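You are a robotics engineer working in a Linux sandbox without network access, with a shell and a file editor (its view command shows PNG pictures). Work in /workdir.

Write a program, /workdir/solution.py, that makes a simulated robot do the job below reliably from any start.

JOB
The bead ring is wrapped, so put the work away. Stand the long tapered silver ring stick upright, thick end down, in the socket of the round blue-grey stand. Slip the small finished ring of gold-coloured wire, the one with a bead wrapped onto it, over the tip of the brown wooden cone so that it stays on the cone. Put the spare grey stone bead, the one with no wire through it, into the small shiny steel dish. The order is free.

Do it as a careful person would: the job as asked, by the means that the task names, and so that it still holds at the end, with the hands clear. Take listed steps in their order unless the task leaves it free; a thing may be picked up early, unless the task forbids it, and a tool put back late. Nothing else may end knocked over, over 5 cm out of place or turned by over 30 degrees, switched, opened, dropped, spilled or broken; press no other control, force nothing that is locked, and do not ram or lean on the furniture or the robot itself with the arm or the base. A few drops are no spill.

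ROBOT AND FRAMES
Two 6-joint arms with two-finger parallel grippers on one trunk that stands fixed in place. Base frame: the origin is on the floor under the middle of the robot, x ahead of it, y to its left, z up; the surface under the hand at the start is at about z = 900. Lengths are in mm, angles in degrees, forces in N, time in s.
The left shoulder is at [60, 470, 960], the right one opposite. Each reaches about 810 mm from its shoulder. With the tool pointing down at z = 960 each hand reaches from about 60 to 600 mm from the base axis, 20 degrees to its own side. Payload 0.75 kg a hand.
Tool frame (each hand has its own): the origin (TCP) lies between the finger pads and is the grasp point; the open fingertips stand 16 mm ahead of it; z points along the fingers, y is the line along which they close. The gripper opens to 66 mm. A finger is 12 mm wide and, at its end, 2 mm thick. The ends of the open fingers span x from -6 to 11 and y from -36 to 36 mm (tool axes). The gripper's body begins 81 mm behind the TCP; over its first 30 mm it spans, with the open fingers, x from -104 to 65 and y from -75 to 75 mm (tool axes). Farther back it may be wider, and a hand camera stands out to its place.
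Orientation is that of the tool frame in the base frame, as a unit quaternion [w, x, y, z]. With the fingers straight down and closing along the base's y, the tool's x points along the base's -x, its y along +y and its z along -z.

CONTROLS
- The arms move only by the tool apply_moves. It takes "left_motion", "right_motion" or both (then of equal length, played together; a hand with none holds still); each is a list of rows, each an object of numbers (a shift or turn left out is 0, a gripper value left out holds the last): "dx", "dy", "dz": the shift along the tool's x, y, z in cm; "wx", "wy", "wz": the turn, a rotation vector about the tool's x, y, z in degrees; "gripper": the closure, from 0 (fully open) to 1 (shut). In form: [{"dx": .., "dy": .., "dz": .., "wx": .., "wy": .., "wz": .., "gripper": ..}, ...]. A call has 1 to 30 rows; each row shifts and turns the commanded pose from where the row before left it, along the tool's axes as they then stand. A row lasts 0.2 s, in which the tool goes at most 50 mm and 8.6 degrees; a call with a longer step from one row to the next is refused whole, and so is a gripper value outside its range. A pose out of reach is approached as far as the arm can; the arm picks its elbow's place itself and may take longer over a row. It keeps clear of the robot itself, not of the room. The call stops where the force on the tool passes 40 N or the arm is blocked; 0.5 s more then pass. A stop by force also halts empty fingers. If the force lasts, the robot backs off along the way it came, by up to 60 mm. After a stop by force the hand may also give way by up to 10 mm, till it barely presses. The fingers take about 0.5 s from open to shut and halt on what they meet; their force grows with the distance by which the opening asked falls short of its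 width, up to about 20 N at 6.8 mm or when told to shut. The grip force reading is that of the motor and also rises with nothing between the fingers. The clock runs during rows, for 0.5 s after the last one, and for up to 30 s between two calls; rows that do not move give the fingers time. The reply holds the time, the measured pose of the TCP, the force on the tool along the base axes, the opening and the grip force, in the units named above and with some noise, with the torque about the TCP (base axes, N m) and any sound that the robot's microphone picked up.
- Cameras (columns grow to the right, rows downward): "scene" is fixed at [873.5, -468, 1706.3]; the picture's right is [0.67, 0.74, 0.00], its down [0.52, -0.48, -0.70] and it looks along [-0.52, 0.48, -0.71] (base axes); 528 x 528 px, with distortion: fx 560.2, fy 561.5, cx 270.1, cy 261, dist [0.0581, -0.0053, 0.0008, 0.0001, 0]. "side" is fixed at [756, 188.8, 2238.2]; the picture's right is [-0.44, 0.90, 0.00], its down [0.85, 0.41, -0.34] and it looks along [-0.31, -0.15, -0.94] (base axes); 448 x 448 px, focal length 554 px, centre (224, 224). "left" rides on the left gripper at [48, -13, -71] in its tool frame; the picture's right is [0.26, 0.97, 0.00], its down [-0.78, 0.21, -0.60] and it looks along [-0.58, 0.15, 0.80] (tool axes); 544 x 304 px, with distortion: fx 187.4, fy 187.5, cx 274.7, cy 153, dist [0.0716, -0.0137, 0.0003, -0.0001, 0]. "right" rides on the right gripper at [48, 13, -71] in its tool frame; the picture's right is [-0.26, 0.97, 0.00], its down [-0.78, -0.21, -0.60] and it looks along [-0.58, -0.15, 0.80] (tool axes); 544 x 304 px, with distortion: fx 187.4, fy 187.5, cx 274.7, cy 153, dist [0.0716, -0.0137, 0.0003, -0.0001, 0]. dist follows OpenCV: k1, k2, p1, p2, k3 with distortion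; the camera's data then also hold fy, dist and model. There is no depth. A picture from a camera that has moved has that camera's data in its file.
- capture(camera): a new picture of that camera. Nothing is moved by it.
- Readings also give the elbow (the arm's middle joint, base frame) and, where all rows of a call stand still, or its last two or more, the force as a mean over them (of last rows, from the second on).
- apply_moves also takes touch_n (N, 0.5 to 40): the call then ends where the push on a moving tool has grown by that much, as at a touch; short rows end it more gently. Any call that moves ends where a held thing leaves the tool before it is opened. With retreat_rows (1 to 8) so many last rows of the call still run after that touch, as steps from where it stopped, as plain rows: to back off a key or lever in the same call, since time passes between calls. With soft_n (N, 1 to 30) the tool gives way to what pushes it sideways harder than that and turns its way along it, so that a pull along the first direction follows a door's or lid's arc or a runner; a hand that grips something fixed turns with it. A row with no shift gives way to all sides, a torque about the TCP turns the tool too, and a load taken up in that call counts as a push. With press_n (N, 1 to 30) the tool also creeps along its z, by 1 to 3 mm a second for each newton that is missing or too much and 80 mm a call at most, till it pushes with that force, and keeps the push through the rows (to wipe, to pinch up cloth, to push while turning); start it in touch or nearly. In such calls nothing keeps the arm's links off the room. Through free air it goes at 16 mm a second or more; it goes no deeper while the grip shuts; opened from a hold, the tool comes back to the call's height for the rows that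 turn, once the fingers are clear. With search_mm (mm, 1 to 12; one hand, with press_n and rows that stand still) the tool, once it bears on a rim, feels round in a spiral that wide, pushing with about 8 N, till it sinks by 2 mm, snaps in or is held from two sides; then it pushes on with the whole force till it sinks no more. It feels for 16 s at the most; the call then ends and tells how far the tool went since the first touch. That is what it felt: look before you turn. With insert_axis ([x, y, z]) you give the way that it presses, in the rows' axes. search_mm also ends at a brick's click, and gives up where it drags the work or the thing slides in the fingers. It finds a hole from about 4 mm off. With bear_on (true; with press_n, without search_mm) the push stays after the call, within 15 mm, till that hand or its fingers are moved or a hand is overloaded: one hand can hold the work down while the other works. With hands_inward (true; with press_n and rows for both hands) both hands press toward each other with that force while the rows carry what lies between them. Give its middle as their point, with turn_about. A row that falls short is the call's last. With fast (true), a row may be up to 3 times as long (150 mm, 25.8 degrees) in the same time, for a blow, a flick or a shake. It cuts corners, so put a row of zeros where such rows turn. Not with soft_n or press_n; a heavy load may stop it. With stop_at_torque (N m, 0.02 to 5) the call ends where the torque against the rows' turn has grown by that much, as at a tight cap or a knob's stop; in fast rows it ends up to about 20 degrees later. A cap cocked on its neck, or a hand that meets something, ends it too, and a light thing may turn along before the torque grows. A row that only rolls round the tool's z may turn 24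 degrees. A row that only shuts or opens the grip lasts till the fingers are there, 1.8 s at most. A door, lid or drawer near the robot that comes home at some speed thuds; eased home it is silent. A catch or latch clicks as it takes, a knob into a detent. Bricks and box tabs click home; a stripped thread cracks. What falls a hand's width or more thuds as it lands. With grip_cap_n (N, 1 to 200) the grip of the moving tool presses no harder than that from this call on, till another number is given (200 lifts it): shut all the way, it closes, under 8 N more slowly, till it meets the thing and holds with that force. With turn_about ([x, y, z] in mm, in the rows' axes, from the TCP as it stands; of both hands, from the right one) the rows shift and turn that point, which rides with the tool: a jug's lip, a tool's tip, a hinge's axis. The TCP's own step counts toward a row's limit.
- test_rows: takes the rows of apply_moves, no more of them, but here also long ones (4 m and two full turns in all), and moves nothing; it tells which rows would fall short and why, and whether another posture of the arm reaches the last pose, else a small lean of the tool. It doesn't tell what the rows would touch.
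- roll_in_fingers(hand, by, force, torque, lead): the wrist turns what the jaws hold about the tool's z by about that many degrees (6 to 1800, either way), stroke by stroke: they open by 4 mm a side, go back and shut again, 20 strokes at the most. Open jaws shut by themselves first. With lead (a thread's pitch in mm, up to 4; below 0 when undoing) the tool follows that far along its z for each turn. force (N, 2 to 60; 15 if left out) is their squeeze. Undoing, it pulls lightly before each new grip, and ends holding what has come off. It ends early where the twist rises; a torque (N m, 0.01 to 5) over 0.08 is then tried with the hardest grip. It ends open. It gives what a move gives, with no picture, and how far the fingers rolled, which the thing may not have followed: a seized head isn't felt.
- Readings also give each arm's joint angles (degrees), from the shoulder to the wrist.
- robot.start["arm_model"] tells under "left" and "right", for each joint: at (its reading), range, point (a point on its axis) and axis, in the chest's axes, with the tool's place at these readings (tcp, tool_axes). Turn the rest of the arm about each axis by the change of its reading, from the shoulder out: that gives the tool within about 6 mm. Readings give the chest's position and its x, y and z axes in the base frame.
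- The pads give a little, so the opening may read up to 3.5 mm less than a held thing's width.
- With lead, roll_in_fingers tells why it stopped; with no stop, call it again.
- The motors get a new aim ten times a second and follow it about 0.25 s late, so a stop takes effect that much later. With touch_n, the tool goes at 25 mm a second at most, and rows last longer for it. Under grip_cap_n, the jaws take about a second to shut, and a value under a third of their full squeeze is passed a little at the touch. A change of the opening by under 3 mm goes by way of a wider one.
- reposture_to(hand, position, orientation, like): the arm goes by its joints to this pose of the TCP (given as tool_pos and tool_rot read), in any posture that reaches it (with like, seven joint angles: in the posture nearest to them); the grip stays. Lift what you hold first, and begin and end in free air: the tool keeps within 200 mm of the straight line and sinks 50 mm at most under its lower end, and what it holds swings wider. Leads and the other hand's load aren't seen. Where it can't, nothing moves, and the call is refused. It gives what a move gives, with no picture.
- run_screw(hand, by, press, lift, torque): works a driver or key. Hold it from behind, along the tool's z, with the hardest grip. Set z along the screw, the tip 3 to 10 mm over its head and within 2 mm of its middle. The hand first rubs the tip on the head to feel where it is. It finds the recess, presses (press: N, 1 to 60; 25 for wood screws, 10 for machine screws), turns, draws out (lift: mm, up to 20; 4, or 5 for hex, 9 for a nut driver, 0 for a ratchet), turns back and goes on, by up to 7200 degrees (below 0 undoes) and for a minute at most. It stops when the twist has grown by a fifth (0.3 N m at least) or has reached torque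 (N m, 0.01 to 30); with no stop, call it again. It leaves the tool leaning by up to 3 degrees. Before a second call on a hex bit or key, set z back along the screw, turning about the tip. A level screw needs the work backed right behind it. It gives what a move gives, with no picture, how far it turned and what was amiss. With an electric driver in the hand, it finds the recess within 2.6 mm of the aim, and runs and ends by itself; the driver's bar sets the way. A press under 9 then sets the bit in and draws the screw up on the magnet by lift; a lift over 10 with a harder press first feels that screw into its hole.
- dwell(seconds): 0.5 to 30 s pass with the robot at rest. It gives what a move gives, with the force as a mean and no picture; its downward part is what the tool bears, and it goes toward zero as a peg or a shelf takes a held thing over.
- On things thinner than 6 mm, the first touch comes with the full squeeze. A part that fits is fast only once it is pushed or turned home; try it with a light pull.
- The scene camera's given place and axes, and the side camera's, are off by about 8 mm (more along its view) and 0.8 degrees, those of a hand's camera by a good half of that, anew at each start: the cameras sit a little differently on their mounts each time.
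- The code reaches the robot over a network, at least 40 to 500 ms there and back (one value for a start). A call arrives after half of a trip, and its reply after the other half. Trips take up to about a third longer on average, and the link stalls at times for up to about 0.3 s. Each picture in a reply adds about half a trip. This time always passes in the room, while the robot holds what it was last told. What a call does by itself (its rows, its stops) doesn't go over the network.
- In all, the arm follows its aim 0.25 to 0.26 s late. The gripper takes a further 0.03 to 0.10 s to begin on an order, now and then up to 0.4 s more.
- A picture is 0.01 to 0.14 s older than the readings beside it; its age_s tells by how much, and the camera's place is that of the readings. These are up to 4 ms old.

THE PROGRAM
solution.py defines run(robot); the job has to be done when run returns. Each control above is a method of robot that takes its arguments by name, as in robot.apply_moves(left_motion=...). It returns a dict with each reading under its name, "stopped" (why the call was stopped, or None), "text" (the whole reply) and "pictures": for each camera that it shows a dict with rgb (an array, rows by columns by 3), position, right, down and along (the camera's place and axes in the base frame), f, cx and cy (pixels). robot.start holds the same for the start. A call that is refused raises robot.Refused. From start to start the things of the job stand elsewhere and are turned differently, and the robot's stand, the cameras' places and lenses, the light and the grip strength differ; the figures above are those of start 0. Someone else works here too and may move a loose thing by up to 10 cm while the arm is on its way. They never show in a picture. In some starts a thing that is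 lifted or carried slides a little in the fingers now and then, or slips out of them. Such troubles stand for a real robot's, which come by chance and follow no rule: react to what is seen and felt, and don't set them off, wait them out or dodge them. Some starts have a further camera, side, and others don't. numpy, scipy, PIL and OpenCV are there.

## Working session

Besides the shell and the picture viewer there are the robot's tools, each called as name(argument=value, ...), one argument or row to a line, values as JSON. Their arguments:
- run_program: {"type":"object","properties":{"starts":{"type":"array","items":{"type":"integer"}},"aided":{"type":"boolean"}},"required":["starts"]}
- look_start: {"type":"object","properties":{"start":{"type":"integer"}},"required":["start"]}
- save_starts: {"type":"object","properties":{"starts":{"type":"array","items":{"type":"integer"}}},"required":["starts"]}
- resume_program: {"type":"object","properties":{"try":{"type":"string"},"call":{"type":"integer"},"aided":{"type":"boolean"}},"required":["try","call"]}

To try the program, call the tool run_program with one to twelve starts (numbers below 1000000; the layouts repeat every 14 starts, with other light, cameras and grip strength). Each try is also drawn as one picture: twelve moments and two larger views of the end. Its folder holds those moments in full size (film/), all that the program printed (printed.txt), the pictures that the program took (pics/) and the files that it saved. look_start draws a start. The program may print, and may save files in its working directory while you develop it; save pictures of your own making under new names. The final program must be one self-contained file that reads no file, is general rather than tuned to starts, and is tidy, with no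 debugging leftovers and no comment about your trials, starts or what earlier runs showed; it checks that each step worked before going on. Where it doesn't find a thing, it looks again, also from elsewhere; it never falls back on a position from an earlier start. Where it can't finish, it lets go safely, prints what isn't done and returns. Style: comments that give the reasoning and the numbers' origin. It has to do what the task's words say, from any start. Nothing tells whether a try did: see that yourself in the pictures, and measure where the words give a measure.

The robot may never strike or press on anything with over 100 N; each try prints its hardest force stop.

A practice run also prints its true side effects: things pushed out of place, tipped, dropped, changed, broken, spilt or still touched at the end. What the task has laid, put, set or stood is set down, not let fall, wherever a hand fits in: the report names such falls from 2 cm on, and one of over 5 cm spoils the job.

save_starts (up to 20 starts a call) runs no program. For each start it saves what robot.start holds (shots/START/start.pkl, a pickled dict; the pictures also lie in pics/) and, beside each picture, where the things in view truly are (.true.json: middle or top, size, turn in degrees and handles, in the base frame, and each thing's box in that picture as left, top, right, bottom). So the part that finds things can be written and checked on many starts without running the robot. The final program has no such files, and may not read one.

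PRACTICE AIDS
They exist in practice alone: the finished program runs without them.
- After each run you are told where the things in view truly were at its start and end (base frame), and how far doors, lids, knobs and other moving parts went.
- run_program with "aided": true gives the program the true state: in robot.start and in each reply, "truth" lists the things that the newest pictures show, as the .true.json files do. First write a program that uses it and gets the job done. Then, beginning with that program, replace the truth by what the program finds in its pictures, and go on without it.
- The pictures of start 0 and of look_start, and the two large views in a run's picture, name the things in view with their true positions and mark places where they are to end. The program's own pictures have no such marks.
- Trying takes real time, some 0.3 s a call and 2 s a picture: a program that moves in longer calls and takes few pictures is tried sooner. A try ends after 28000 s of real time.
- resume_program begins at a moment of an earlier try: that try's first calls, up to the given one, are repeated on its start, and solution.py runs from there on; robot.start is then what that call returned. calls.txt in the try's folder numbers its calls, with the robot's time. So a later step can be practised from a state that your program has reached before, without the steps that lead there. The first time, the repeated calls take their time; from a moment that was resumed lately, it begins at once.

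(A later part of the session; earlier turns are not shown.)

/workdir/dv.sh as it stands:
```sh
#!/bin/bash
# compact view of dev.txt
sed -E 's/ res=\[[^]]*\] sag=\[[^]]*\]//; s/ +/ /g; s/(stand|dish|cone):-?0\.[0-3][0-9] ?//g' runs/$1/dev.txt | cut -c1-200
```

```bash
cd /workdir; cat src/h_jobs.py
```

```text
# ---------------------------------------------------------------- taking and letting go

# Openings at which a thing is held: its widths, less the 3.5 mm that the pads may give.
WIDTHS = dict(bead=(1.2, 16), ring=(15, 24), stick=(14, 27))


def holds(arm, name):
    return WIDTHS[name][0] < arm.gap < WIDTHS[name][1]


def check_hold(arm, name):
    if not holds(arm, name):
        raise Trouble(f'the {name} is not in the fingers')


def fetch(bench, name, goal):
    """Finds a lying thing and returns the arm that reaches both it and its goal best."""
    if goal not in bench.belief:
        bench.inspect(goal)
    bench.inspect(name, near=bench.where(goal))
    return bench.nearest(bench.where(name), bench.where(goal))


def grasp(bench, arm, name, target, choices, opening, force=200):
    """Closes the fingers on a lying thing, once a look shows it between them."""
    arm.opening = opening
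    goal = bench.approach(arm, name, target, choices, 35)
    for _ in range(4):
        arm.line(raised(goal(), 14))
        arm.settle(raised(goal(), 14), 1.5)
        # The small things are held by the very tips, so the bench itself sets their height.
        arm.line(raised(goal(), 0 if name == 'stick' else -4), step=5, free=False)
        arm.follow([arm.q], free=False)
        seen = bench.look(arm, name)
        off = (inv(arm.tool()) @ goal())[:3, 3]
        if not seen or norm(off) > 15:
            raise Trouble(f'the {name} has moved')
        if (np.abs(off) < ((5, 3.5, 6) if name == 'stick' else (2, 3.5, 3.5))).all():
            break
        arm.line(raised(arm.tool(), 14))
    else:
        raise Trouble(f'the fingers do not come to the {name}')
    arm.grip(0, force)
    bench.hold(name, arm)
    check_hold(arm, name)


def lift(arm, name, height):
    arm.line(raised(arm.tool(), height), step=10)
    check_hold(arm, name)


def let_go(bench, arm, name, extra, rise):
    """Opens the fingers by so much more than the thing needs, and lifts them off it."""
    check_hold(arm, name)
    bench.release(name)
    arm.grip(arm.gap + extra)
    arm.line(raised(arm.tool(), rise))


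def confirm(bench, arm, goal, within, *names):
    """Looks once more, since a thing may be moved, or slide in the fingers, at any time."""
    if not bench.look(arm, *names):
        raise Trouble(f'the {" or the ".join(names)} is out of sight')
    if norm((goal() - arm.tool())[:2, 3]) > within:
        raise Trouble(f'the hand is not over the {names[0]}')


def pinch(x, y, yaw, tilt):
    """The fingertips stand on the bench; leaning, their 10 mm wide ends need to be higher.
    Near the bench's edge the outer side is tipped up, so that no finger hooks on to the edge."""
    return (pose((x, y, TABLE + 5 * abs(np.sin(np.radians(tilt)))), (0, 2.5 * (x < EDGE + 35), 0))
            @ aim(yaw, tilt) @ pose(-TIP))


# ---------------------------------------------------------------- the bead

def take_bead(bench):
    def across(tilt, turn):
        x, y, _, _, _, yaw = bench.belief['bead']
        return pinch(x, y, yaw + turn, tilt)

    arm = fetch(bench, 'bead', 'dish')
    choices = [(cost, (tilt, turn + half)) for cost, (tilt, turn) in leans(30, (0, 25, -25), True) for half in (0, 180)]
    grasp(bench, arm, 'bead', across, choices, 32, force=6)  # squeezed hard, the round bead flips over
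    lift(arm, 'bead', 25)
    return True


def put_bead(bench, arm):
    def inside(tilt, turn):
        """The fingertips are 4 mm over the dish's floor, which is 4 mm thick."""
        X = bench.where('dish')
        return raised(pose(X), 8) @ aim(arm.azimuth(X) + turn, tilt) @ pose(-TIP)

    goal = bench.approach(arm, 'dish', inside, leans(30, range(-90, 91, 30)), 45)
    arm.line(goal(), step=8, free=False)
    confirm(bench, arm, goal, 12, 'dish')
    let_go(bench, arm, 'bead', 14, 45)


def bead_in_dish(bench):
    pic = bench.inspect('dish')
    floor = raised(pose(bench.where('dish')), 7)
    # The bead scores over 0.7; the edge of the bare floor, which fits half its outline, about 0.5.
    return finds(pic, lambda eye: bead_shape(eye, shade_edge), floor, (22, 22, 0, 0, 0, 90))[1] > 0.62


# ---------------------------------------------------------------- the ring

def take_ring(bench):
    def across(tilt, turn):
        """The fingers take the loop from both sides, which leaves its hole free. They shut
        alongside the wire's tail, which sticks out sideways from the stone, and 1 mm shy of it."""
        x, y, _ = carry(bench.place('ring'), [(-1, 0, 0)])[0]
        return pinch(x, y, bench.belief['ring'][5] + 180 + turn, tilt)

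    arm = fetch(bench, 'ring', 'cone')
    grasp(bench, arm, 'ring', across, leans(15, (0, 180), True), 36, force=10)
    lift(arm, 'ring', 25)
    bench.look(arm, 'ring')
    return True


def put_ring(bench, arm):
    def around(tilt, turn):
        """The loop is 26 mm below the cone's tip, and 10 mm over where the cone fills it."""
        X, loop = bench.where('cone'), bench.belief['ring'][:3]
        return raised(pose(X), 52) @ aim(arm.azimuth(X) + turn, tilt) @ pose(-loop)

    goal = bench.approach(arm, 'cone', around, leans(50, range(-90, 91, 30)), 50)
    arm.line(raised(goal(), 34))
    arm.settle(raised(goal(), 34), 1.2)
    confirm(bench, arm, goal, 10, 'cone', 'ring')
    arm.settle(raised(goal(), 34), 1.2)
    arm.line(goal(), step=5, free=False)
    confirm(bench, arm, goal, 7, 'cone')
    let_go(bench, arm, 'ring', 16, 45)


def ring_on_cone(bench):
    hanging = shifted(lambda eye: [(*stone((3, 7.5, 5.5), eye), grey_edge, 0)], STONE - 1)

    def wire(eye):
        X, tangent = circle(LOOP, 0, 36, eye)
        front = unit(X[:, :2]) @ unit(eye[:2]) > 0.3
        return [(X[front], tangent[front], bright_line, 0.7)]

    def shows(pic):
        """The cone hides either the stone or the wire's free side. Together they score over 0.5,
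        a bare cone under 0.3."""
        cone = pose(bench.where('cone'))
        return pic and (finds(pic, hanging, raised(cone, 38), (1.5, 1.5, 6, 0, 0, 180))[1]
                        + finds(pic, wire, raised(cone, 42), (1.5, 1.5, 8, 10, 10, 0))[1]) > 0.4

    if shows(bench.inspect('cone')):
        return True
    X = bench.where('cone')[:2]
    return shows(bench.view('cone', X, bench.other(bench.nearest(X))))


# ---------------------------------------------------------------- the stick

# The socket is only 2 mm wider than the stick, which is no more than the arm's own error. Leaning
# by 16 degrees, the stick dips the low edge of its end into the mouth with 5 mm to spare.
LEAN = 16


def across_stick(T, along=0, tilt=0, turn=0):
    """A grip on the stick at the pose T, with its axis 6.5 mm up between the fingers.
    Unturned, the thick end is on the camera's side, which goes down as the hand leans."""
    return pose(carry(T, [(along, 0, 0)])[0]) @ aim(numbers(T)[5] + turn, tilt) @ pose((0, 0, 6.5) - TIP)


def draw_near(bench, arm):
    """Draws the stick over the bench to where the hand reaches its balance point from above."""
    choices = [(cost + turn / 30 + (along + 75) / 30, (along, tilt, turn))
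               for cost, (tilt, _) in leans(40, (0,), True) for turn in (0, 180) for along in (-75, 0, 70)]
    grasp(bench, arm, 'stick', lambda *grip: across_stick(bench.place('stick'), *grip), choices, 52)
    lying, start = bench.place('stick'), raised(arm.tool(), 8)

    def move(length, angle, turn):
        shift = length * heading(numbers(lying)[5] + angle)
        return pose(start[:3, 3] + shift, (0, 0, turn)) @ pose(-start[:3, 3])

    def way(length, angle, turn):
        """The hand's poses on the way, and then its grip, with 20 mm of reach to spare."""
        grip = raised(across_stick(move(length, angle, turn) @ lying), 60)
        return [*(move(t * length, angle, t * turn) @ start for t in np.linspace(0.2, 1, 5)),
                pose(20 * heading(arm.azimuth(grip[:3, 3]))) @ grip]

    # Lengthwise is best, as the stick then sweeps the least of the bench.
    choices = [(length * (1 + 2 * abs(heading(angle)[1])) / 10 + abs(turn) / 2, (length, angle, turn))
               for length in range(0, 320, 15) for angle in range(0, 360, 15) for turn in range(-90, 91, 30)
               if on_bench(carry(move(length, angle, turn) @ lying, SPINE) - (55, 0, 0)).all()]
    choice = bench.choose(arm, way, choices, skip='stick')
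    if choice is None:
        raise Trouble('there is no room to draw the stick near')
    arm.line(start, step=5)
    arm.line(move(*choice) @ start, step=15)
    arm.line(move(*choice) @ raised(start, -8), step=4, free=False)
    let_go(bench, arm, 'stick', 28, 35)
    bench.lay('stick', bench.belief['stick'])


def take_stick(bench):
    def balanced():
        """Held there, the heavy stick doesn't swing round in the fingers."""
        return across_stick(bench.place('stick'))

    bench.inspect('stand')
    arm = fetch(bench, 'stick', 'stand')
    if bench.choose(arm, balanced, [(0, ())], (0, 60), 'stick') is None:
        draw_near(bench, arm)
        bench.look(arm, 'stick')
    grasp(bench, arm, 'stick', balanced, [(0, ())], 50)
    lift(arm, 'stick', 50)
    return True


def watch(bench, eyes, yaw):
    """Brings a hand's camera to look at the socket from the side, along about that heading."""
    def view(tilt, turn, back):
        return raised(pose(bench.where('stand') - back * heading(yaw + turn)), 150) @ aim(yaw + turn, tilt)

    choice = bench.choose(eyes, view, [(abs(tilt - 40) / 5 + abs(turn) / 5 + (back - 105) / 10, (tilt, turn, back))
                                       for tilt in range(25, 56, 5) for turn in range(-40, 41, 10) for back in (105, 135)])
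    if choice is None:
        raise Trouble('there is no place from which to watch the stand')
    eyes.opening = 66
    eyes.travel(view(*choice))


def put_stick(bench, arm):
    """The holding hand's camera can't see the socket, so the other hand watches."""
    eyes, outward = bench.other(arm), np.sign(arm.shoulder[1])

    def over(turn, lean, aside, height):
        """The hand is level and the stick leans away from the watcher. Its thick end is that
        high over the mouth, and that far aside of it the way it leans."""
        X, held, up = bench.where('stand'), frame(bench.belief['stick']), (0, 0, 1)
        level, side = aim(arm.azimuth(X) + turn, 90), outward * heading(arm.azimuth(X) + turn + 90)
        askew = np.cross((level @ held)[:3, 0], up) + 1e-9
        plumb = pose(turn=np.degrees(np.arcsin(norm(askew))) * unit(askew)) @ level
        return pose(X + aside * side + (0, 0, RIM + height), lean * np.cross(up, side)) @ plumb @ pose(-end(held))

    def end(T):
        return carry(T, SPINE)[0]

    def offset():
        """From the middle of the mouth to the thick end, after a new look at both."""
        before = bench.where('stand')
        check_hold(arm, 'stick')
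        if not bench.look(eyes, 'stand', 'stick'):
            eyes.line(eyes.tool() @ pose((0, 0, -50)))
            raise Trouble('the stand or the stick is out of sight')
        if norm(bench.where('stand') - before) > 20:
            raise Trouble('the stand has moved')
        return end(bench.place('stick')) - bench.where('stand') - (0, 0, RIM)

    def push(lean, aside, height):
        arm.line(over(turn, lean, aside, height), step=3, free=False)
        # The stand is loose and gives way, and the stick may turn and slide in the fingers.
        bench.belief.blur('stand', (2, 2, 0, 0, 0, 0))
        bench.belief.blur('stick', (1.5, 0, 0.5, 0, 1.5, 0))

    def check_depth(least):
        x, y, z = offset()
        if -z < least or np.hypot(x, y) > 7:
            raise Trouble('the stick has not gone into the socket')

    choice = bench.choose(arm, lambda turn: [over(turn, LEAN, 0, 35), over(turn, 0, 0, FLOOR - RIM)],
                          [(abs(turn) / 10, (turn,)) for turn in range(-40, 41, 10)], skip='stand')
    if choice is None:
        raise Trouble('the stand is out of reach')
    turn = choice[0]
    yaw = arm.azimuth(bench.where('stand')) + turn
    bench.park(eyes)
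    arm.travel(over(turn, LEAN, -3.5, 35), speed=4)
    for apart in (155, 110):  # two lines of sight fix the depth too
        watch(bench, eyes, yaw + outward * apart)
        offset()
    for height in (12, 4, 4, 4, 4):
        arm.line(over(turn, LEAN, -3.5, height), step=8)
        arm.settle(over(turn, LEAN, -3.5, height), 0.8, end(frame(bench.belief['stick'])))
        miss = offset() + 3.5 * outward * heading(yaw + 90)
        if height == 4 and abs(miss @ heading(yaw)) < 1.2 and abs(miss @ heading(yaw + 90)) < 2.5:
            break
    # The low edge goes in and against the far wall, which centres it; then the high edge follows.
    # The heights asked lie some 3 mm too deep, since the joints' friction holds the hand back.
    for aside, height in ((-3.5, -3), (3, -4), (3, -8), (1, -12)):
        push(LEAN, aside, height)
    check_depth(3)
    push(0, 0, -22)
    check_depth(12)
    for beyond in (4, 10, 16):
        push(0, 0, FLOOR - RIM - beyond)
        if offset()[2] < FLOOR - RIM + 5:
            break
    else:
        raise Trouble('the stick does not reach the floor of the socket')
    arm.follow([arm.q], free=False)
    bench.release('stick')
    arm.grip(66)
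    arm.line(arm.tool() @ pose((0, 0, -70)), step=12)


def stick_stands(bench):
    """Looks from the side, first with the hand that watched: it points the more downward."""
    if 'stand' not in bench.belief:
        return False
    for eyes in sorted(bench.arms, key=lambda arm: arm.tool()[2, 2]):
        bench.park(bench.other(eyes))
        watch(bench, eyes, eyes.azimuth(bench.where('stand')))
        pic = bench.look(eyes, 'stand')
        upright = frame((*bench.where('stand')[:2], TABLE + FLOOR + BALANCE, 0, -90, 0))
        # The stick scores over 0.7 there, an empty stand under 0.4.
        if pic and finds(pic, raised_stick_shape, upright, (10, 1.5, 1.5, 0, 1, 1))[1] > 0.5:
            return True
    return False


# ---------------------------------------------------------------- the whole job

def recover(bench):
    """Gets the hands away from what they were at. A thing no longer felt has fallen."""
    for name, arm in list(bench.holder.items()):
        arm.follow([arm.q], free=False)  # gives the fingers time to shut
        bench.loosen(name)
        if not holds(arm, name):
            bench.release(name)
    for arm in bench.arms:
        T = arm.tool()
        if arm in bench.holder.values():
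            arm.line(raised(T, np.clip(TABLE + 180 - T[2, 3], 0, 60)), step=10)
        elif not bench.parked(arm):
            arm.line(T @ pose((0, 0, -50)))


def put_back(bench, name):
    """Lays a held thing down where it was taken from."""
    arm = bench.holder[name]
    bench.park(bench.other(arm))
    arm.travel(raised(arm.taken, 40), speed=4)
    arm.line(arm.taken, step=5, free=False)
    let_go(bench, arm, name, 20, 40)


def attempt(bench, step, *arguments):
    """The step's result, or None if it went wrong."""
    try:
        return step(bench, *arguments)
    except (Trouble, bench.robot.Refused) as why:
        print('Trouble:', why)
        if step is not recover:
            attempt(bench, recover)


def survey(bench):
    """Finds all that stands in the way. Both hands look at the stand, which ties their readings
    together for the work that they share there."""
    left, right = bench.arms
    for name, arm in (('cone', None), ('stand', left), ('stand', right), ('stick', None), ('dish', None)):
        attempt(bench, Bench.inspect, name, arm)


def work(bench, name, take, put, done):
    """Puts one thing away; True once a look has shown it in its place."""
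    for again in range(5):
        if again and name not in bench.holder:  # something isn't where it was thought to be
            if name in bench.belief:
                bench.lay(name, bench.belief[name])
            survey(bench)
        if name in bench.holder or attempt(bench, take):
            for _ in range(3):
                if name in bench.holder:
                    attempt(bench, put, bench.holder[name])
        if name in bench.holder:
            attempt(bench, put_back, name)
        elif attempt(bench, done):
            return True
    return False


def run(robot):
    bench = Bench(robot)
    survey(bench)
    # The stick comes last, since standing it is 30 cm tall and in the way of the arms.
    for job, *steps in (('the bead is not in the dish', 'bead', take_bead, put_bead, bead_in_dish),
                        ('the ring is not on the cone', 'ring', take_ring, put_ring, ring_on_cone),
                        ('the stick does not stand in its socket', 'stick', take_stick, put_stick, stick_stands)):
        if bench.holder or not work(bench, *steps):
            print('Not done:', job)
    for arm in bench.arms:
        attempt(bench, Bench.park, arm)
```

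```bash
cd /workdir; cat runs/016_start42/printed.txt | head -40; ./dv.sh 016_start42 | head -150
```

```text
Trouble: the left arm stopped: out of reach
Trouble: the stand is nowhere to be seen
Trouble: the stand is nowhere to be seen
Trouble: the stand is nowhere to be seen
Trouble: the stand is nowhere to be seen
Trouble: the stand is nowhere to be seen
Trouble: the stand is nowhere to be seen
Trouble: the stand is nowhere to be seen
Trouble: the stand is nowhere to be seen
Trouble: the stand is nowhere to be seen
Trouble: the stand is nowhere to be seen
Not done: the stick does not stand in its socket
 1 r t=6 travel<park to=[ 300. -470. 1150.] err=[-0.5 -2.6 -1.8] f=[3. 1. 1.] gap=66.0
 2 l t=9 travel<view to=[ 406. 343. 1030.] err=[ 2.3 -1.4 -2.2] f=[ 2. -2. -0.] gap=65.8
 FINDS [ 0.9 -0.14 -1.89 0. 0. 0. ] 0.77
 LOOK 3 l ('cone',) ok 3.7s fing:0.97 [m3 d5.8 n60 r0.36] stand:0.64 socket:0.77 [m1 d5.2 n52 r0.34] cone:0.76 [m0 d0.8 n65 r0.19] dish:0.61 stand:0.69
 4 l t=16 travel<view to=[ 351. 185. 1030.] err=[-0.9 2.6 -0.1] f=[1. 1. 0.] gap=65.8
 LOOK 5 l ('stand',) ok 2.1s stand:0.78 [m0 d3.9 n86 r0.20] cone:0.86 [m0 d0.4 n76 r0.23] dish:0.97 stand:0.78
 6 l t=22 travel<park to=[ 300. 470. 1150.] err=[-1. -0.7 0.2] f=[-2. 1. -5.] gap=65.8
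 7 r t=28 travel<view to=[ 319. 92. 1031.] err=[-5.2 2.4 -0.2] f=[ 6. 14. 8.] gap=66.0
 LOOK 8 r ('stand',) ok 2.2s fing:0.99 [m14 d14.4 n60 r0.28] stand:0.85 [m1 d3.3 n103 r0.22] cone:0.86 [m1 d4.7 n81 r0.27] dish:0.77 stand:0.83
 9 r t=48 travel<park to=[ 300. -470. 1150.] err=[ 0.1 -1.7 -1.5] f=[1. 2. 1.] gap=66.0
 10 l t=53 travel<view to=[ 496. 91. 1031.] err=[ 0.6 0.1 -1.4] f=[-4. 4. -1.] gap=65.8
 LOOK 11 l ('stick',) ok 5.9s lying_stick*:0.87 lying_stick*:0.86 lying_stick*:0.87 lying_stick*:0.52 lying_stick*:0.54 [m0 d1.3 n83 r0.39]
 12 l t=69 travel<park to=[ 300. 470. 1150.] err=[-1.7 -0.5 -0.3] f=[ 2. -1. 2.] gap=65.8
 13 r t=73 travel<view to=[ 442. -153. 1030.] err=[-1.9 1.7 2.7] f=[-8. -8. -7.] gap=66.0
 LOOK 14 r ('dish',) ok 1.7s dish:0.92 stand:0.41 [m0 d0.6 n72 r0.22]
 15 r t=79 travel<view to=[ 245. -129. 1030.] err=[ 0.9 2.4 -1.4] f=[ 2. 5. -2.] gap=66.0
 LOOK 16 r ('bead',) ok 1.0s dish:0.49 bead*:0.94 ring*:0.46 [m0 d0.2 n40 r0.27]
 17 r t=85 travel<approach to=[ 257. -119. 951.] err=[-0.6 0.8 2.4] f=[0. 2. 0.] gap=31.9
 LOOK 18 r ('bead',) ok 1.3s dish:0.96 [m0 d1.6 n72 r0.34] bead:0.94 [m0 d1.0 n40 r0.20]
 19 r t=89 line<grasp to=[ 259. -118. 930.] err=[0. 0.6 1.2] f=[-1. -1. -1.] gap=31.9
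 20 r t=92 line<grasp to=[ 259. -118. 912.] err=[0.5 1. 5.2] f=[ 0. -0. 8.] gap=31.3
 21 r t=93 grasp<take_bead to=[ 260. -117. 918.] err=[-0.6 -0.4 -0.1] f=[1. 1. 0.] gap=32.0
 LOOK 22 r ('bead',) ok 1.5s bead:0.84 [m0 d0.5 n40 r0.18]
 23 r GRIP (0, 6) gap=11.1 gf=3.5 tip=[ 255.5 -116.8 901. ]
 24 r t=100 line<lift to=[ 259. -117. 942.] err=[ 0.1 -0.8 -4. ] f=[ 1. 2. -4.] gap=11.1
 25 r t=104 travel<approach to=[ 459. -153. 969.] err=[-1.3 0.2 4.4] f=[-2. -1. 1.] gap=11.1
 LOOK 26 r ('dish',) ok 0.5s dish:0.73 [m0 d0.6 n58 r0.25]
 27 r t=108 line<put_bead to=[ 459. -153. 925.] err=[ 1.2 -0.4 0.1] f=[2. 2. 3.] gap=11.1
 LOOK 28 r ('dish',) ok 0.7s dish:0.57 [m0 d0.4 n50 r0.26]
 29 r GRIP (25.1,) gap=25.2 gf=0.1 tip=[ 457.5 -155.5 908.2]
 30 r t=113 line<let_go to=[ 460. -154. 970.] err=[ 0.7 0.1 -8.5] f=[19. 15. 5.] gap=25.2
 31 r t=116 travel<view to=[ 444. -165. 1030.] err=[ 2.3 0.1 -2.7] f=[8. 7. 0.] gap=65.9
 LOOK 32 r ('dish',) ok 0.7s dish:0.94 [m0 d0.4 n72 r0.25]
 FINDS [ 1.21 -0.75 0. 0. 0. 61.67] 0.93
 33 r t=121 travel<park to=[ 300. -470. 1150.] err=[-1.9 -4.9 1.6] f=[ 8. -0. 9.] gap=65.9
 34 l t=125 travel<view to=[ 412. 330. 1030.] err=[ 0.5 -0.1 -0.2] f=[-2. 1. -2.] gap=65.8
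 LOOK 35 l ('ring',) MISS 1.3s stand:0.68 [m0 d1.2 n45 r0.32] cone:0.77 [m0 d0.7 n62 r0.20]
 36 l t=129 travel<view to=[ 310. 304. 1030.] err=[ 0.8 -1.4 0.2] f=[ 5. -4. 2.] gap=65.8
 LOOK 37 l ('ring',) ok 2.6s stand:0.43 cone:0.73 [m0 d0.5 n64 r0.19] ring*:0.74 [m0 d0.2 n52 r0.40]
 39 l t=140 travel<approach to=[311. 299. 952.] err=[ 0.7 0.3 -0.2] f=[-1. 0. -2.] gap=36.1
 LOOK 40 l ('ring',) ok 1.3s stand:0.81 [m1 d1.5 n50 r0.30] ring:0.77 [m0 d0.7 n52 r0.72]
 41 l t=144 line<grasp to=[310. 298. 930.] err=[-1. 0.1 0.5] f=[-4. 2. -3.] gap=36.1
 42 l t=146 line<grasp to=[310. 298. 912.] err=[ 0.8 -0.9 3.6] f=[ 2. -2. 10.] gap=36.4
 43 l t=148 grasp<take_ring to=[311. 298. 916.] err=[-0. 0.1 0.1] f=[ 2. -1. 1.] gap=35.6
 LOOK 44 l ('ring',) ok 1.4s stand:0.73 [m0 d0.8 n40 r0.23] ring:0.70 [m0 d0.3 n49 r0.60]
 45 l GRIP (0, 10) gap=20.0 gf=8.4 tip=[313.7 298.2 899.5]
 46 l t=154 line<lift to=[311. 298. 941.] err=[-1.5 1. -1.3] f=[ 0. 0. -3.] gap=20.0
 LOOK 47 l ('ring',) ok 1.8s stand:0.80 [m0 d0.2 n46 r0.30] ring:0.70 [m2 d0.6 n45 r0.42]
 49 l t=164 travel<approach to=[ 423. 320. 1015.] err=[-0.4 -0.5 -1.3] f=[-6. 1. -2.] gap=20.0
 LOOK 50 l ('cone',) ok 0.9s stand:0.57 cone:0.64 [m1 d0.6 n48 r0.36]
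 51 l t=168 line<put_ring to=[422. 320. 999.] err=[ 0.8 -1.1 1.1] f=[-11. 3. -6.] gap=20.0
 52 l t=170 line<settle to=[422. 320. 999.] err=[ 1.7 -0.5 -0.5] f=[ 2. -1. -1.] gap=20.0
 53 l t=172 line<settle to=[422. 320. 999.] err=[-0.3 1.3 -1.9] f=[ 3. -1. 1.] gap=20.0
 54 l t=174 line<settle to=[422. 320. 999.] err=[ 0.3 -0.7 -0.8] f=[ 4. -1. 2.] gap=20.0
 LOOK 55 l ('cone', 'ring') ok 1.1s stand:0.49 cone:0.62 [m0 d0.2 n53 r0.34] ring:0.68 [m1 d0.4 n42 r0.45]
 56 l t=178 line<put_ring to=[422. 320. 965.] err=[ 1. -0.7 0.8] f=[ 8. -3. 4.] gap=20.0
 LOOK 57 l ('cone',) ok 1.8s cone:0.72 [m0 d0.4 n60 r0.31]
 58 l GRIP (36.0,) gap=36.2 gf=0.1 tip=[420.4 320.7 949.1]
 59 l t=185 line<let_go to=[ 423. 319. 1011.] err=[-0. -0.4 -3.2] f=[ 6. -2. 0.] gap=36.2
 60 l t=187 travel<view to=[ 406. 327. 1030.] err=[-1.1 0.3 -0.4] f=[-4. 2. -6.] gap=66.0
 LOOK 61 l ('cone',) ok 1.1s stand:0.69 [m0 d0.7 n65 r0.24] cone:0.77 [m1 d0.7 n63 r0.21]
 FINDS [ 0.23 -0.31 -1.17 0. 0. 157.79] 0.59
 FINDS [ 1.18 -0.6 -7.08 10.38 2.89 0. ] 0.16
 62 l t=192 travel<view to=[ 350. 188. 1030.] err=[0.2 1.1 1.8] f=[-1. 0. -2.] gap=66.0
 LOOK 63 l ('stand',) ok 1.6s stand:0.79 [m0 d0.4 n84 r0.21] cone:0.81 [m0 d0.2 n73 r0.32]
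 64 l t=197 travel<view to=[ 491. 79. 1031.] err=[ 1.8 -2.2 0.5] f=[ 7. -6. 4.] gap=66.0
 LOOK 65 l ('stick',) ok 0.9s dish:0.57 lying_stick:0.82 [m0 d0.3 n88 r0.35]
 66 l t=202 travel<approach to=[530. 36. 959.] err=[ 0.1 -2.1 -0.1] f=[ 9. -11. 3.] gap=52.1
 LOOK 67 l ('stick',) ok 0.7s lying_stick:0.76 [m2 d2.7 n66 r0.66]
 68 l t=205 line<grasp to=[529. 38. 937.] err=[-0.8 -0.2 -6.6] f=[ 9. -14. 3.] gap=52.1
 69 l t=207 line<settle to=[529. 37. 938.] err=[-0.6 0.9 -3.6] f=[-7. 9. -3.] gap=52.1
 70 l t=210 line<grasp to=[529. 37. 924.] err=[1.7 0.2 2.3] f=[ 1. 0. -1.] gap=52.1
 71 l t=212 grasp<draw_near to=[531. 38. 926.] err=[-0.5 0.2 0. ] f=[-9. 11. -5.] gap=52.1
 LOOK 72 l ('stick',) ok 0.6s lying_stick:0.65 [m1 d2.1 n68 r0.55]
 73 l GRIP (0, 200) gap=24.7 gf=33.4 tip=[539.6 36.2 913. ]
 74 l t=222 line<draw_near to=[532. 36. 936.] err=[-0.7 0.7 -3. ] f=[-1. 1. -3.] gap=24.7
 75 l t=226 line<draw_near to=[329. 92. 936.] err=[ 2.1 0.8 -0.9] f=[ 5. -11. -3.] gap=24.7
 76 l t=228 line<draw_near to=[330. 91. 928.] err=[ 0.5 -0.7 4.5] f=[ 1. 2. -3.] gap=24.7
 77 l GRIP (52.7,) gap=52.5 gf=0.0 tip=[337.6 90.4 917.8]
 78 l t=232 line<let_go to=[330. 91. 968.] err=[0.2 0.8 2.2] f=[ 1. -4. -2.] gap=52.5
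 LOOK 79 l ('stick',) ok 2.1s stand:0.65 cone:0.69 [m0 d1.2 n67 r0.30] dish:0.92 [m0 d1.7 n34 r0.21] lying_stick:0.81 [m0 d3.0 n69 r0.54]
 80 l t=238 travel<approach to=[410. 92. 956.] err=[-0.2 0.6 4.4] f=[-10. 11. -4.] gap=49.6
 LOOK 81 l ('stick',) ok 1.7s stand:0.76 [m1 d1.3 n51 r0.34] cone:0.83 [m0 d0.4 n33 r0.17] lying_stick:0.76 [m1 d0.9 n61 r0.48]
 82 l t=242 line<grasp to=[410. 92. 935.] err=[ 1.1 -1.4 4.2] f=[-11. 12. -4.] gap=49.6
 83 l t=244 line<settle to=[410. 92. 935.] err=[ 0.3 -1.2 -0.2] f=[ 7. -8. 4.] gap=49.6
 84 l t=247 line<grasp to=[410. 92. 921.] err=[-0.2 -0.5 1.7] f=[-4. 4. -2.] gap=49.6
 85 l t=248 grasp<take_stick to=[411. 91. 923.] err=[-0.4 -0.1 -0.1] f=[-4. 4. -2.] gap=49.6
 LOOK 86 l ('stick',) ok 0.7s stand:0.62 lying_stick:0.75 [m0 d0.6 n63 r0.52]
 87 l GRIP (0, 200) gap=21.8 gf=32.8 tip=[407.5 91.4 907.3]
 88 l t=254 line<lift to=[410. 91. 974.] err=[-0.2 0.2 -9. ] f=[-11. 12. -11.] gap=21.8
 90 l t=264 travel<put_stick to=[ 371. 207. 1103.] err=[-0.9 1.5 4.9] f=[ 5. -1. -3.] gap=21.8
 91 r t=270 travel<watch to=[ 380. 75. 1050.] err=[-3.4 2.8 2.9] f=[ 8. 10. 6.] gap=65.9
 LOOK 92 r ('stand', 'stick') ok 1.8s stand:0.87 [m0 d1.7 n107 r0.30] cone:0.92 [m1 d0.8 n87 r0.29] raised_stick:0.96 [m1 d1.8 n125 r0.54]
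 OFFSET [-1.37 -0.49 40.57] axis [ 9.79 11.68 55.24] held [ 1.76 0.11 11.92 -179.7 -1.47 -179.67] stand [360.59 177.72 900.04]
 93 r t=276 travel<watch to=[ 317. 82. 1051.] err=[-2.1 -0.6 -8.1] f=[ 2. 5. -2.] gap=65.9
 LOOK 94 r ('stand', 'stick') ok 2.0s stand:0.82 [m0 d0.3 n100 r0.30] cone:0.51 raised_stick:0.93 [m0 d0.6 n117 r0.57]
 OFFSET [-1.76 0.26 40.24] axis [ 9.95 11.17 55.31] held [ 1.8 0.08 12.17 -179.7 -1.85 -179.5 ] stand [360.59 177.69 900.04]
 95 l t=280 line<put_stick to=[ 371. 206. 1079.] err=[0.1 1. 1.3] f=[ 1. -4. -1.] gap=21.8
 LOOK 96 r ('stand', 'stick') ok 1.4s stand:0.83 [m0 d0.2 n101 r0.37] raised_stick:0.95 [m0 d0.4 n134 r0.60]
 OFFSET [-2.32 -1.95 13.57] axis [10.87 11.62 55.05] held [ 1.61 0.05 12.03 -179.7 -1.84 -179.45] stand [360.61 177.72 900.04]
 97 l t=284 line<put_stick to=[ 371. 206. 1071.] err=[ 0.6 0.8 -1.9] f=[ 6. -4. -7.] gap=21.8
 LOOK 98 r ('stand', 'stick') ok 1.9s stand:0.80 [m0 d0.2 n95 r0.26] cone:0.40 raised_stick:0.96 [m0 d0.2 n142 r0.61]
 OFFSET [-2.2 -1.55 2.17] axis [11.31 11.28 55.03] held [ 1.55 0.06 12.11 -179.7 -1.9 -179.37] stand [360.6 177.71 900.04]
 99 l t=288 line<push to=[ 371. 206. 1064.] err=[0.6 0.9 2.6] f=[ 3. -3. -1.] gap=21.8
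100 l t=291 line<push to=[ 375. 210. 1063.] err=[-0.4 -0.5 0.9] f=[ 6. -3. -7.] gap=21.8
101 l t=293 line<push to=[ 375. 210. 1059.] err=[-0.5 -0.9 3.5] f=[ 1. -3. -5.] gap=21.8
102 l t=295 line<push to=[ 374. 209. 1055.] err=[ 1.2 -0.1 6.3] f=[ 3. -5. -2.] gap=21.8
 LOOK 103 r ('stand', 'stick') ok 1.2s stand:0.73 [m0 d0.7 n94 r0.21] cone:0.49 raised_stick:0.94 [m1 d0.6 n143 r0.59]
 OFFSET [ 0.19 1.22 -5.53] axis [11.99 11.08 54.92] held [ 1.91 0.03 12.38 -179.7 -3.81 -179.29] stand [360.53 177.1 900.04]
104 l t=301 line<push to=[ 352. 186. 1049.] err=[1.3 1.2 2.9] f=[ 5. -2. -3.] gap=21.8
 LOOK 105 r ('stand', 'stick') ok 2.2s stand:0.84 [m0 d0.3 n97 r0.25] raised_stick:0.90 [m0 d0.4 n127 r0.55]
 OFFSET [ 0.38 2.29 -19.64] axis [ 0.59 -0.54 57.29] held [ 2.2 -0. 12.45 -179.7 -4.81 -179.25] stand [360.52 177.07 900.05]
106 l t=308 line<push to=[ 352. 186. 1019.] err=[1.2 0.8 3.4] f=[-2. -1. -1.] gap=21.8
 LOOK 107 r ('stand', 'stick') ok 1.3s stand:0.78 [m0 d0.0 n95 r0.21] cone:0.44 cone:0.45 raised_stick:0.77 [m1 d0.4 n122 r0.53]
 OFFSET [ 0.39 1.49 -48.45] axis [ 0.54 -0.43 57.3 ] held [ 2.25 -0.03 12.59 -179.7 -5.9 -179.21] stand [360.52 177.09 900.05]
108 l t=311 put_stick<attempt to=[ 353. 187. 1023.] err=[ 0.2 -0.2 0.1] f=[-3. 3. -4.] gap=21.8
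109 l GRIP (66,) gap=65.7 gf=0.0 tip=[ 366.8 176.3 1022.1]
110 l t=316 line<put_stick to=[ 305. 236. 1017.] err=[1.5 3.1 7.3] f=[-1. 0. 6.] gap=65.7
111 l t=319 travel<park to=[ 300. 470. 1150.] err=[ 114.2 -182.5 -134.4] f=[ 0. 1. -10.] gap=65.7
Trouble: the left arm stopped: out of reach
112 l t=321 line<recover to=[ 375. 307. 1040.] err=[-1.3 -5.3 12.3] f=[ 4. -1. 1.] gap=65.7
113 r t=324 line<recover to=[ 301. 52. 1088.] err=[-0.4 -1.8 -2.9] f=[ 3. 4. -0.] gap=65.9
114 r t=329 travel<park to=[ 300. -470. 1150.] err=[-2.5 -2.4 2.8] f=[-2. -1. -1.] gap=65.9
115 l t=334 travel<view to=[ 407. 327. 1030.] err=[-1.7 -6.3 4.7] f=[ 1. 2. -1.] gap=65.7
 LOOK 116 l ('cone',) ok 0.7s stand:0.63 cone:0.78 [m0 d0.6 n63 r0.24]
117 l t=338 travel<view to=[ 350. 188. 1030.] err=[ 0.8 -0. 4.4] f=[-1. 4. 0.] gap=65.5
 LOOK 118 l ('stand',) ok 1.3s stand:0.45 [m4 d5.1 n49 r0.81] cone:0.84 [m3 d2.4 n72 r0.32]
119 l t=343 travel<park to=[ 300. 470. 1151.] err=[ 0.5 -0.2 -0. ] f=[ 2. -1. 1.] gap=66.0
120 r t=349 travel<view to=[ 320. 89. 1031.] err=[-4.5 2.8 3.9] f=[ 5. 12. 6.] gap=65.9
 LOOK 121 r ('stand',) ok 1.1s stand:0.81 [m1 d3.1 n94 r0.34] cone:0.44 cone:0.50
122 r t=356 travel<park to=[ 301. -470. 1151.] err=[-0.5 -3.3 -1.7] f=[-0. -0. 1.] gap=65.9
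123 l t=360 travel<view to=[ 292. 224. 1030.] err=[-2.3 -0.5 1.3] f=[-2. 7. -4.] gap=66.0
 LOOK 124 l ('stick',) MISS 3.0s stand:0.49 cone:0.86 [m0 d0.9 n78 r0.24] lying_stick:0.13
125 l t=367 travel<park to=[ 300. 470. 1150.] err=[-0.9 -2.1 -2.3] f=[-2. -0. -1.] gap=66.0
128 l t=378 travel<view to=[ 339. 210. 1030.] err=[ 0.4 -2.8 1.1] f=[-2. 4. -1.] gap=66.0
 LOOK 129 l ('stick',) MISS 3.0s stand:0.72 [m2 d3.6 n76 r0.43] cone:0.81 [m11 d3.9 n74 r0.48]
130 l t=384 travel<view to=[ 242. 212. 1028.] err=[ 0.4 -2. -2. ] f=[ 7. -6. 3.] gap=66.0
 LOOK 131 l ('stick',) MISS 4.2s cone:0.82 [m0 d1.0 n81 r0.25]
132 l t=391 travel<view to=[ 337. 308. 1030.] err=[-4.1 -2. -1.5] f=[-3. 1. -4.] gap=66.0
 LOOK 133 l ('stick',) MISS 5.5s stand:0.44 stand:0.43 cone:0.80 [m0 d0.2 n71 r0.29]
134 l t=400 travel<view to=[ 239. 310. 1030.] err=[-0.1 -0.2 1.9] f=[ 2. -0. 2.] gap=66.0
 LOOK 135 l ('stick',) MISS 2.5s stand:0.79 [m1 d3.0 n95 r0.22] cone:0.40
136 l t=406 travel<view to=[ 342. 113. 1030.] err=[ 0.9 -0.5 -0.3] f=[-7. 10. -6.] gap=66.0
 LOOK 137 l ('stick',) MISS 4.5s dish:0.94 [m0 d1.2 n72 r0.27] lying_stick*:0.41 lying_stick*:0.46 lying_stick*:0.46 lying_stick*:0.43 lying_stick*:0.40
138 l t=414 travel<view to=[ 243. 113. 1030.] err=[ 2.2 0.6 -5.2] f=[ 3. -2. -2.] gap=66.0
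 LOOK 139 l ('stick',) MISS 4.5s stand:0.83 [m1 d2.3 n90 r0.24] lying_stick*:0.42
140 l t=422 travel<view to=[ 437. 209. 1030.] err=[-1.6 -0.6 4.4] f=[-8. 5. -3.] gap=66.0
 LOOK 141 l ('stick',) ok 3.8s cone:0.85 [m0 d0.4 n37 r0.40] lying_stick*:0.62 lying_stick*:0.62 lying_stick*:0.62 lying_stick*:0.44 lying_stick*:0.43 [m0 d0.3 n59 r0.45]
142 l t=428 travel<view to=[ 443. 264. 1030.] err=[ 0.6 -1.3 -4.7] f=[-4. 2. -7.] gap=66.0
 LOOK 143 l ('stick',) ok 1.0s cone:0.76 [m1 d0.8 n46 r0.33] lying_stick:0.49 [NO d0.0 n11 r1.15] [m0 d5.8 n43 r0.53]
```

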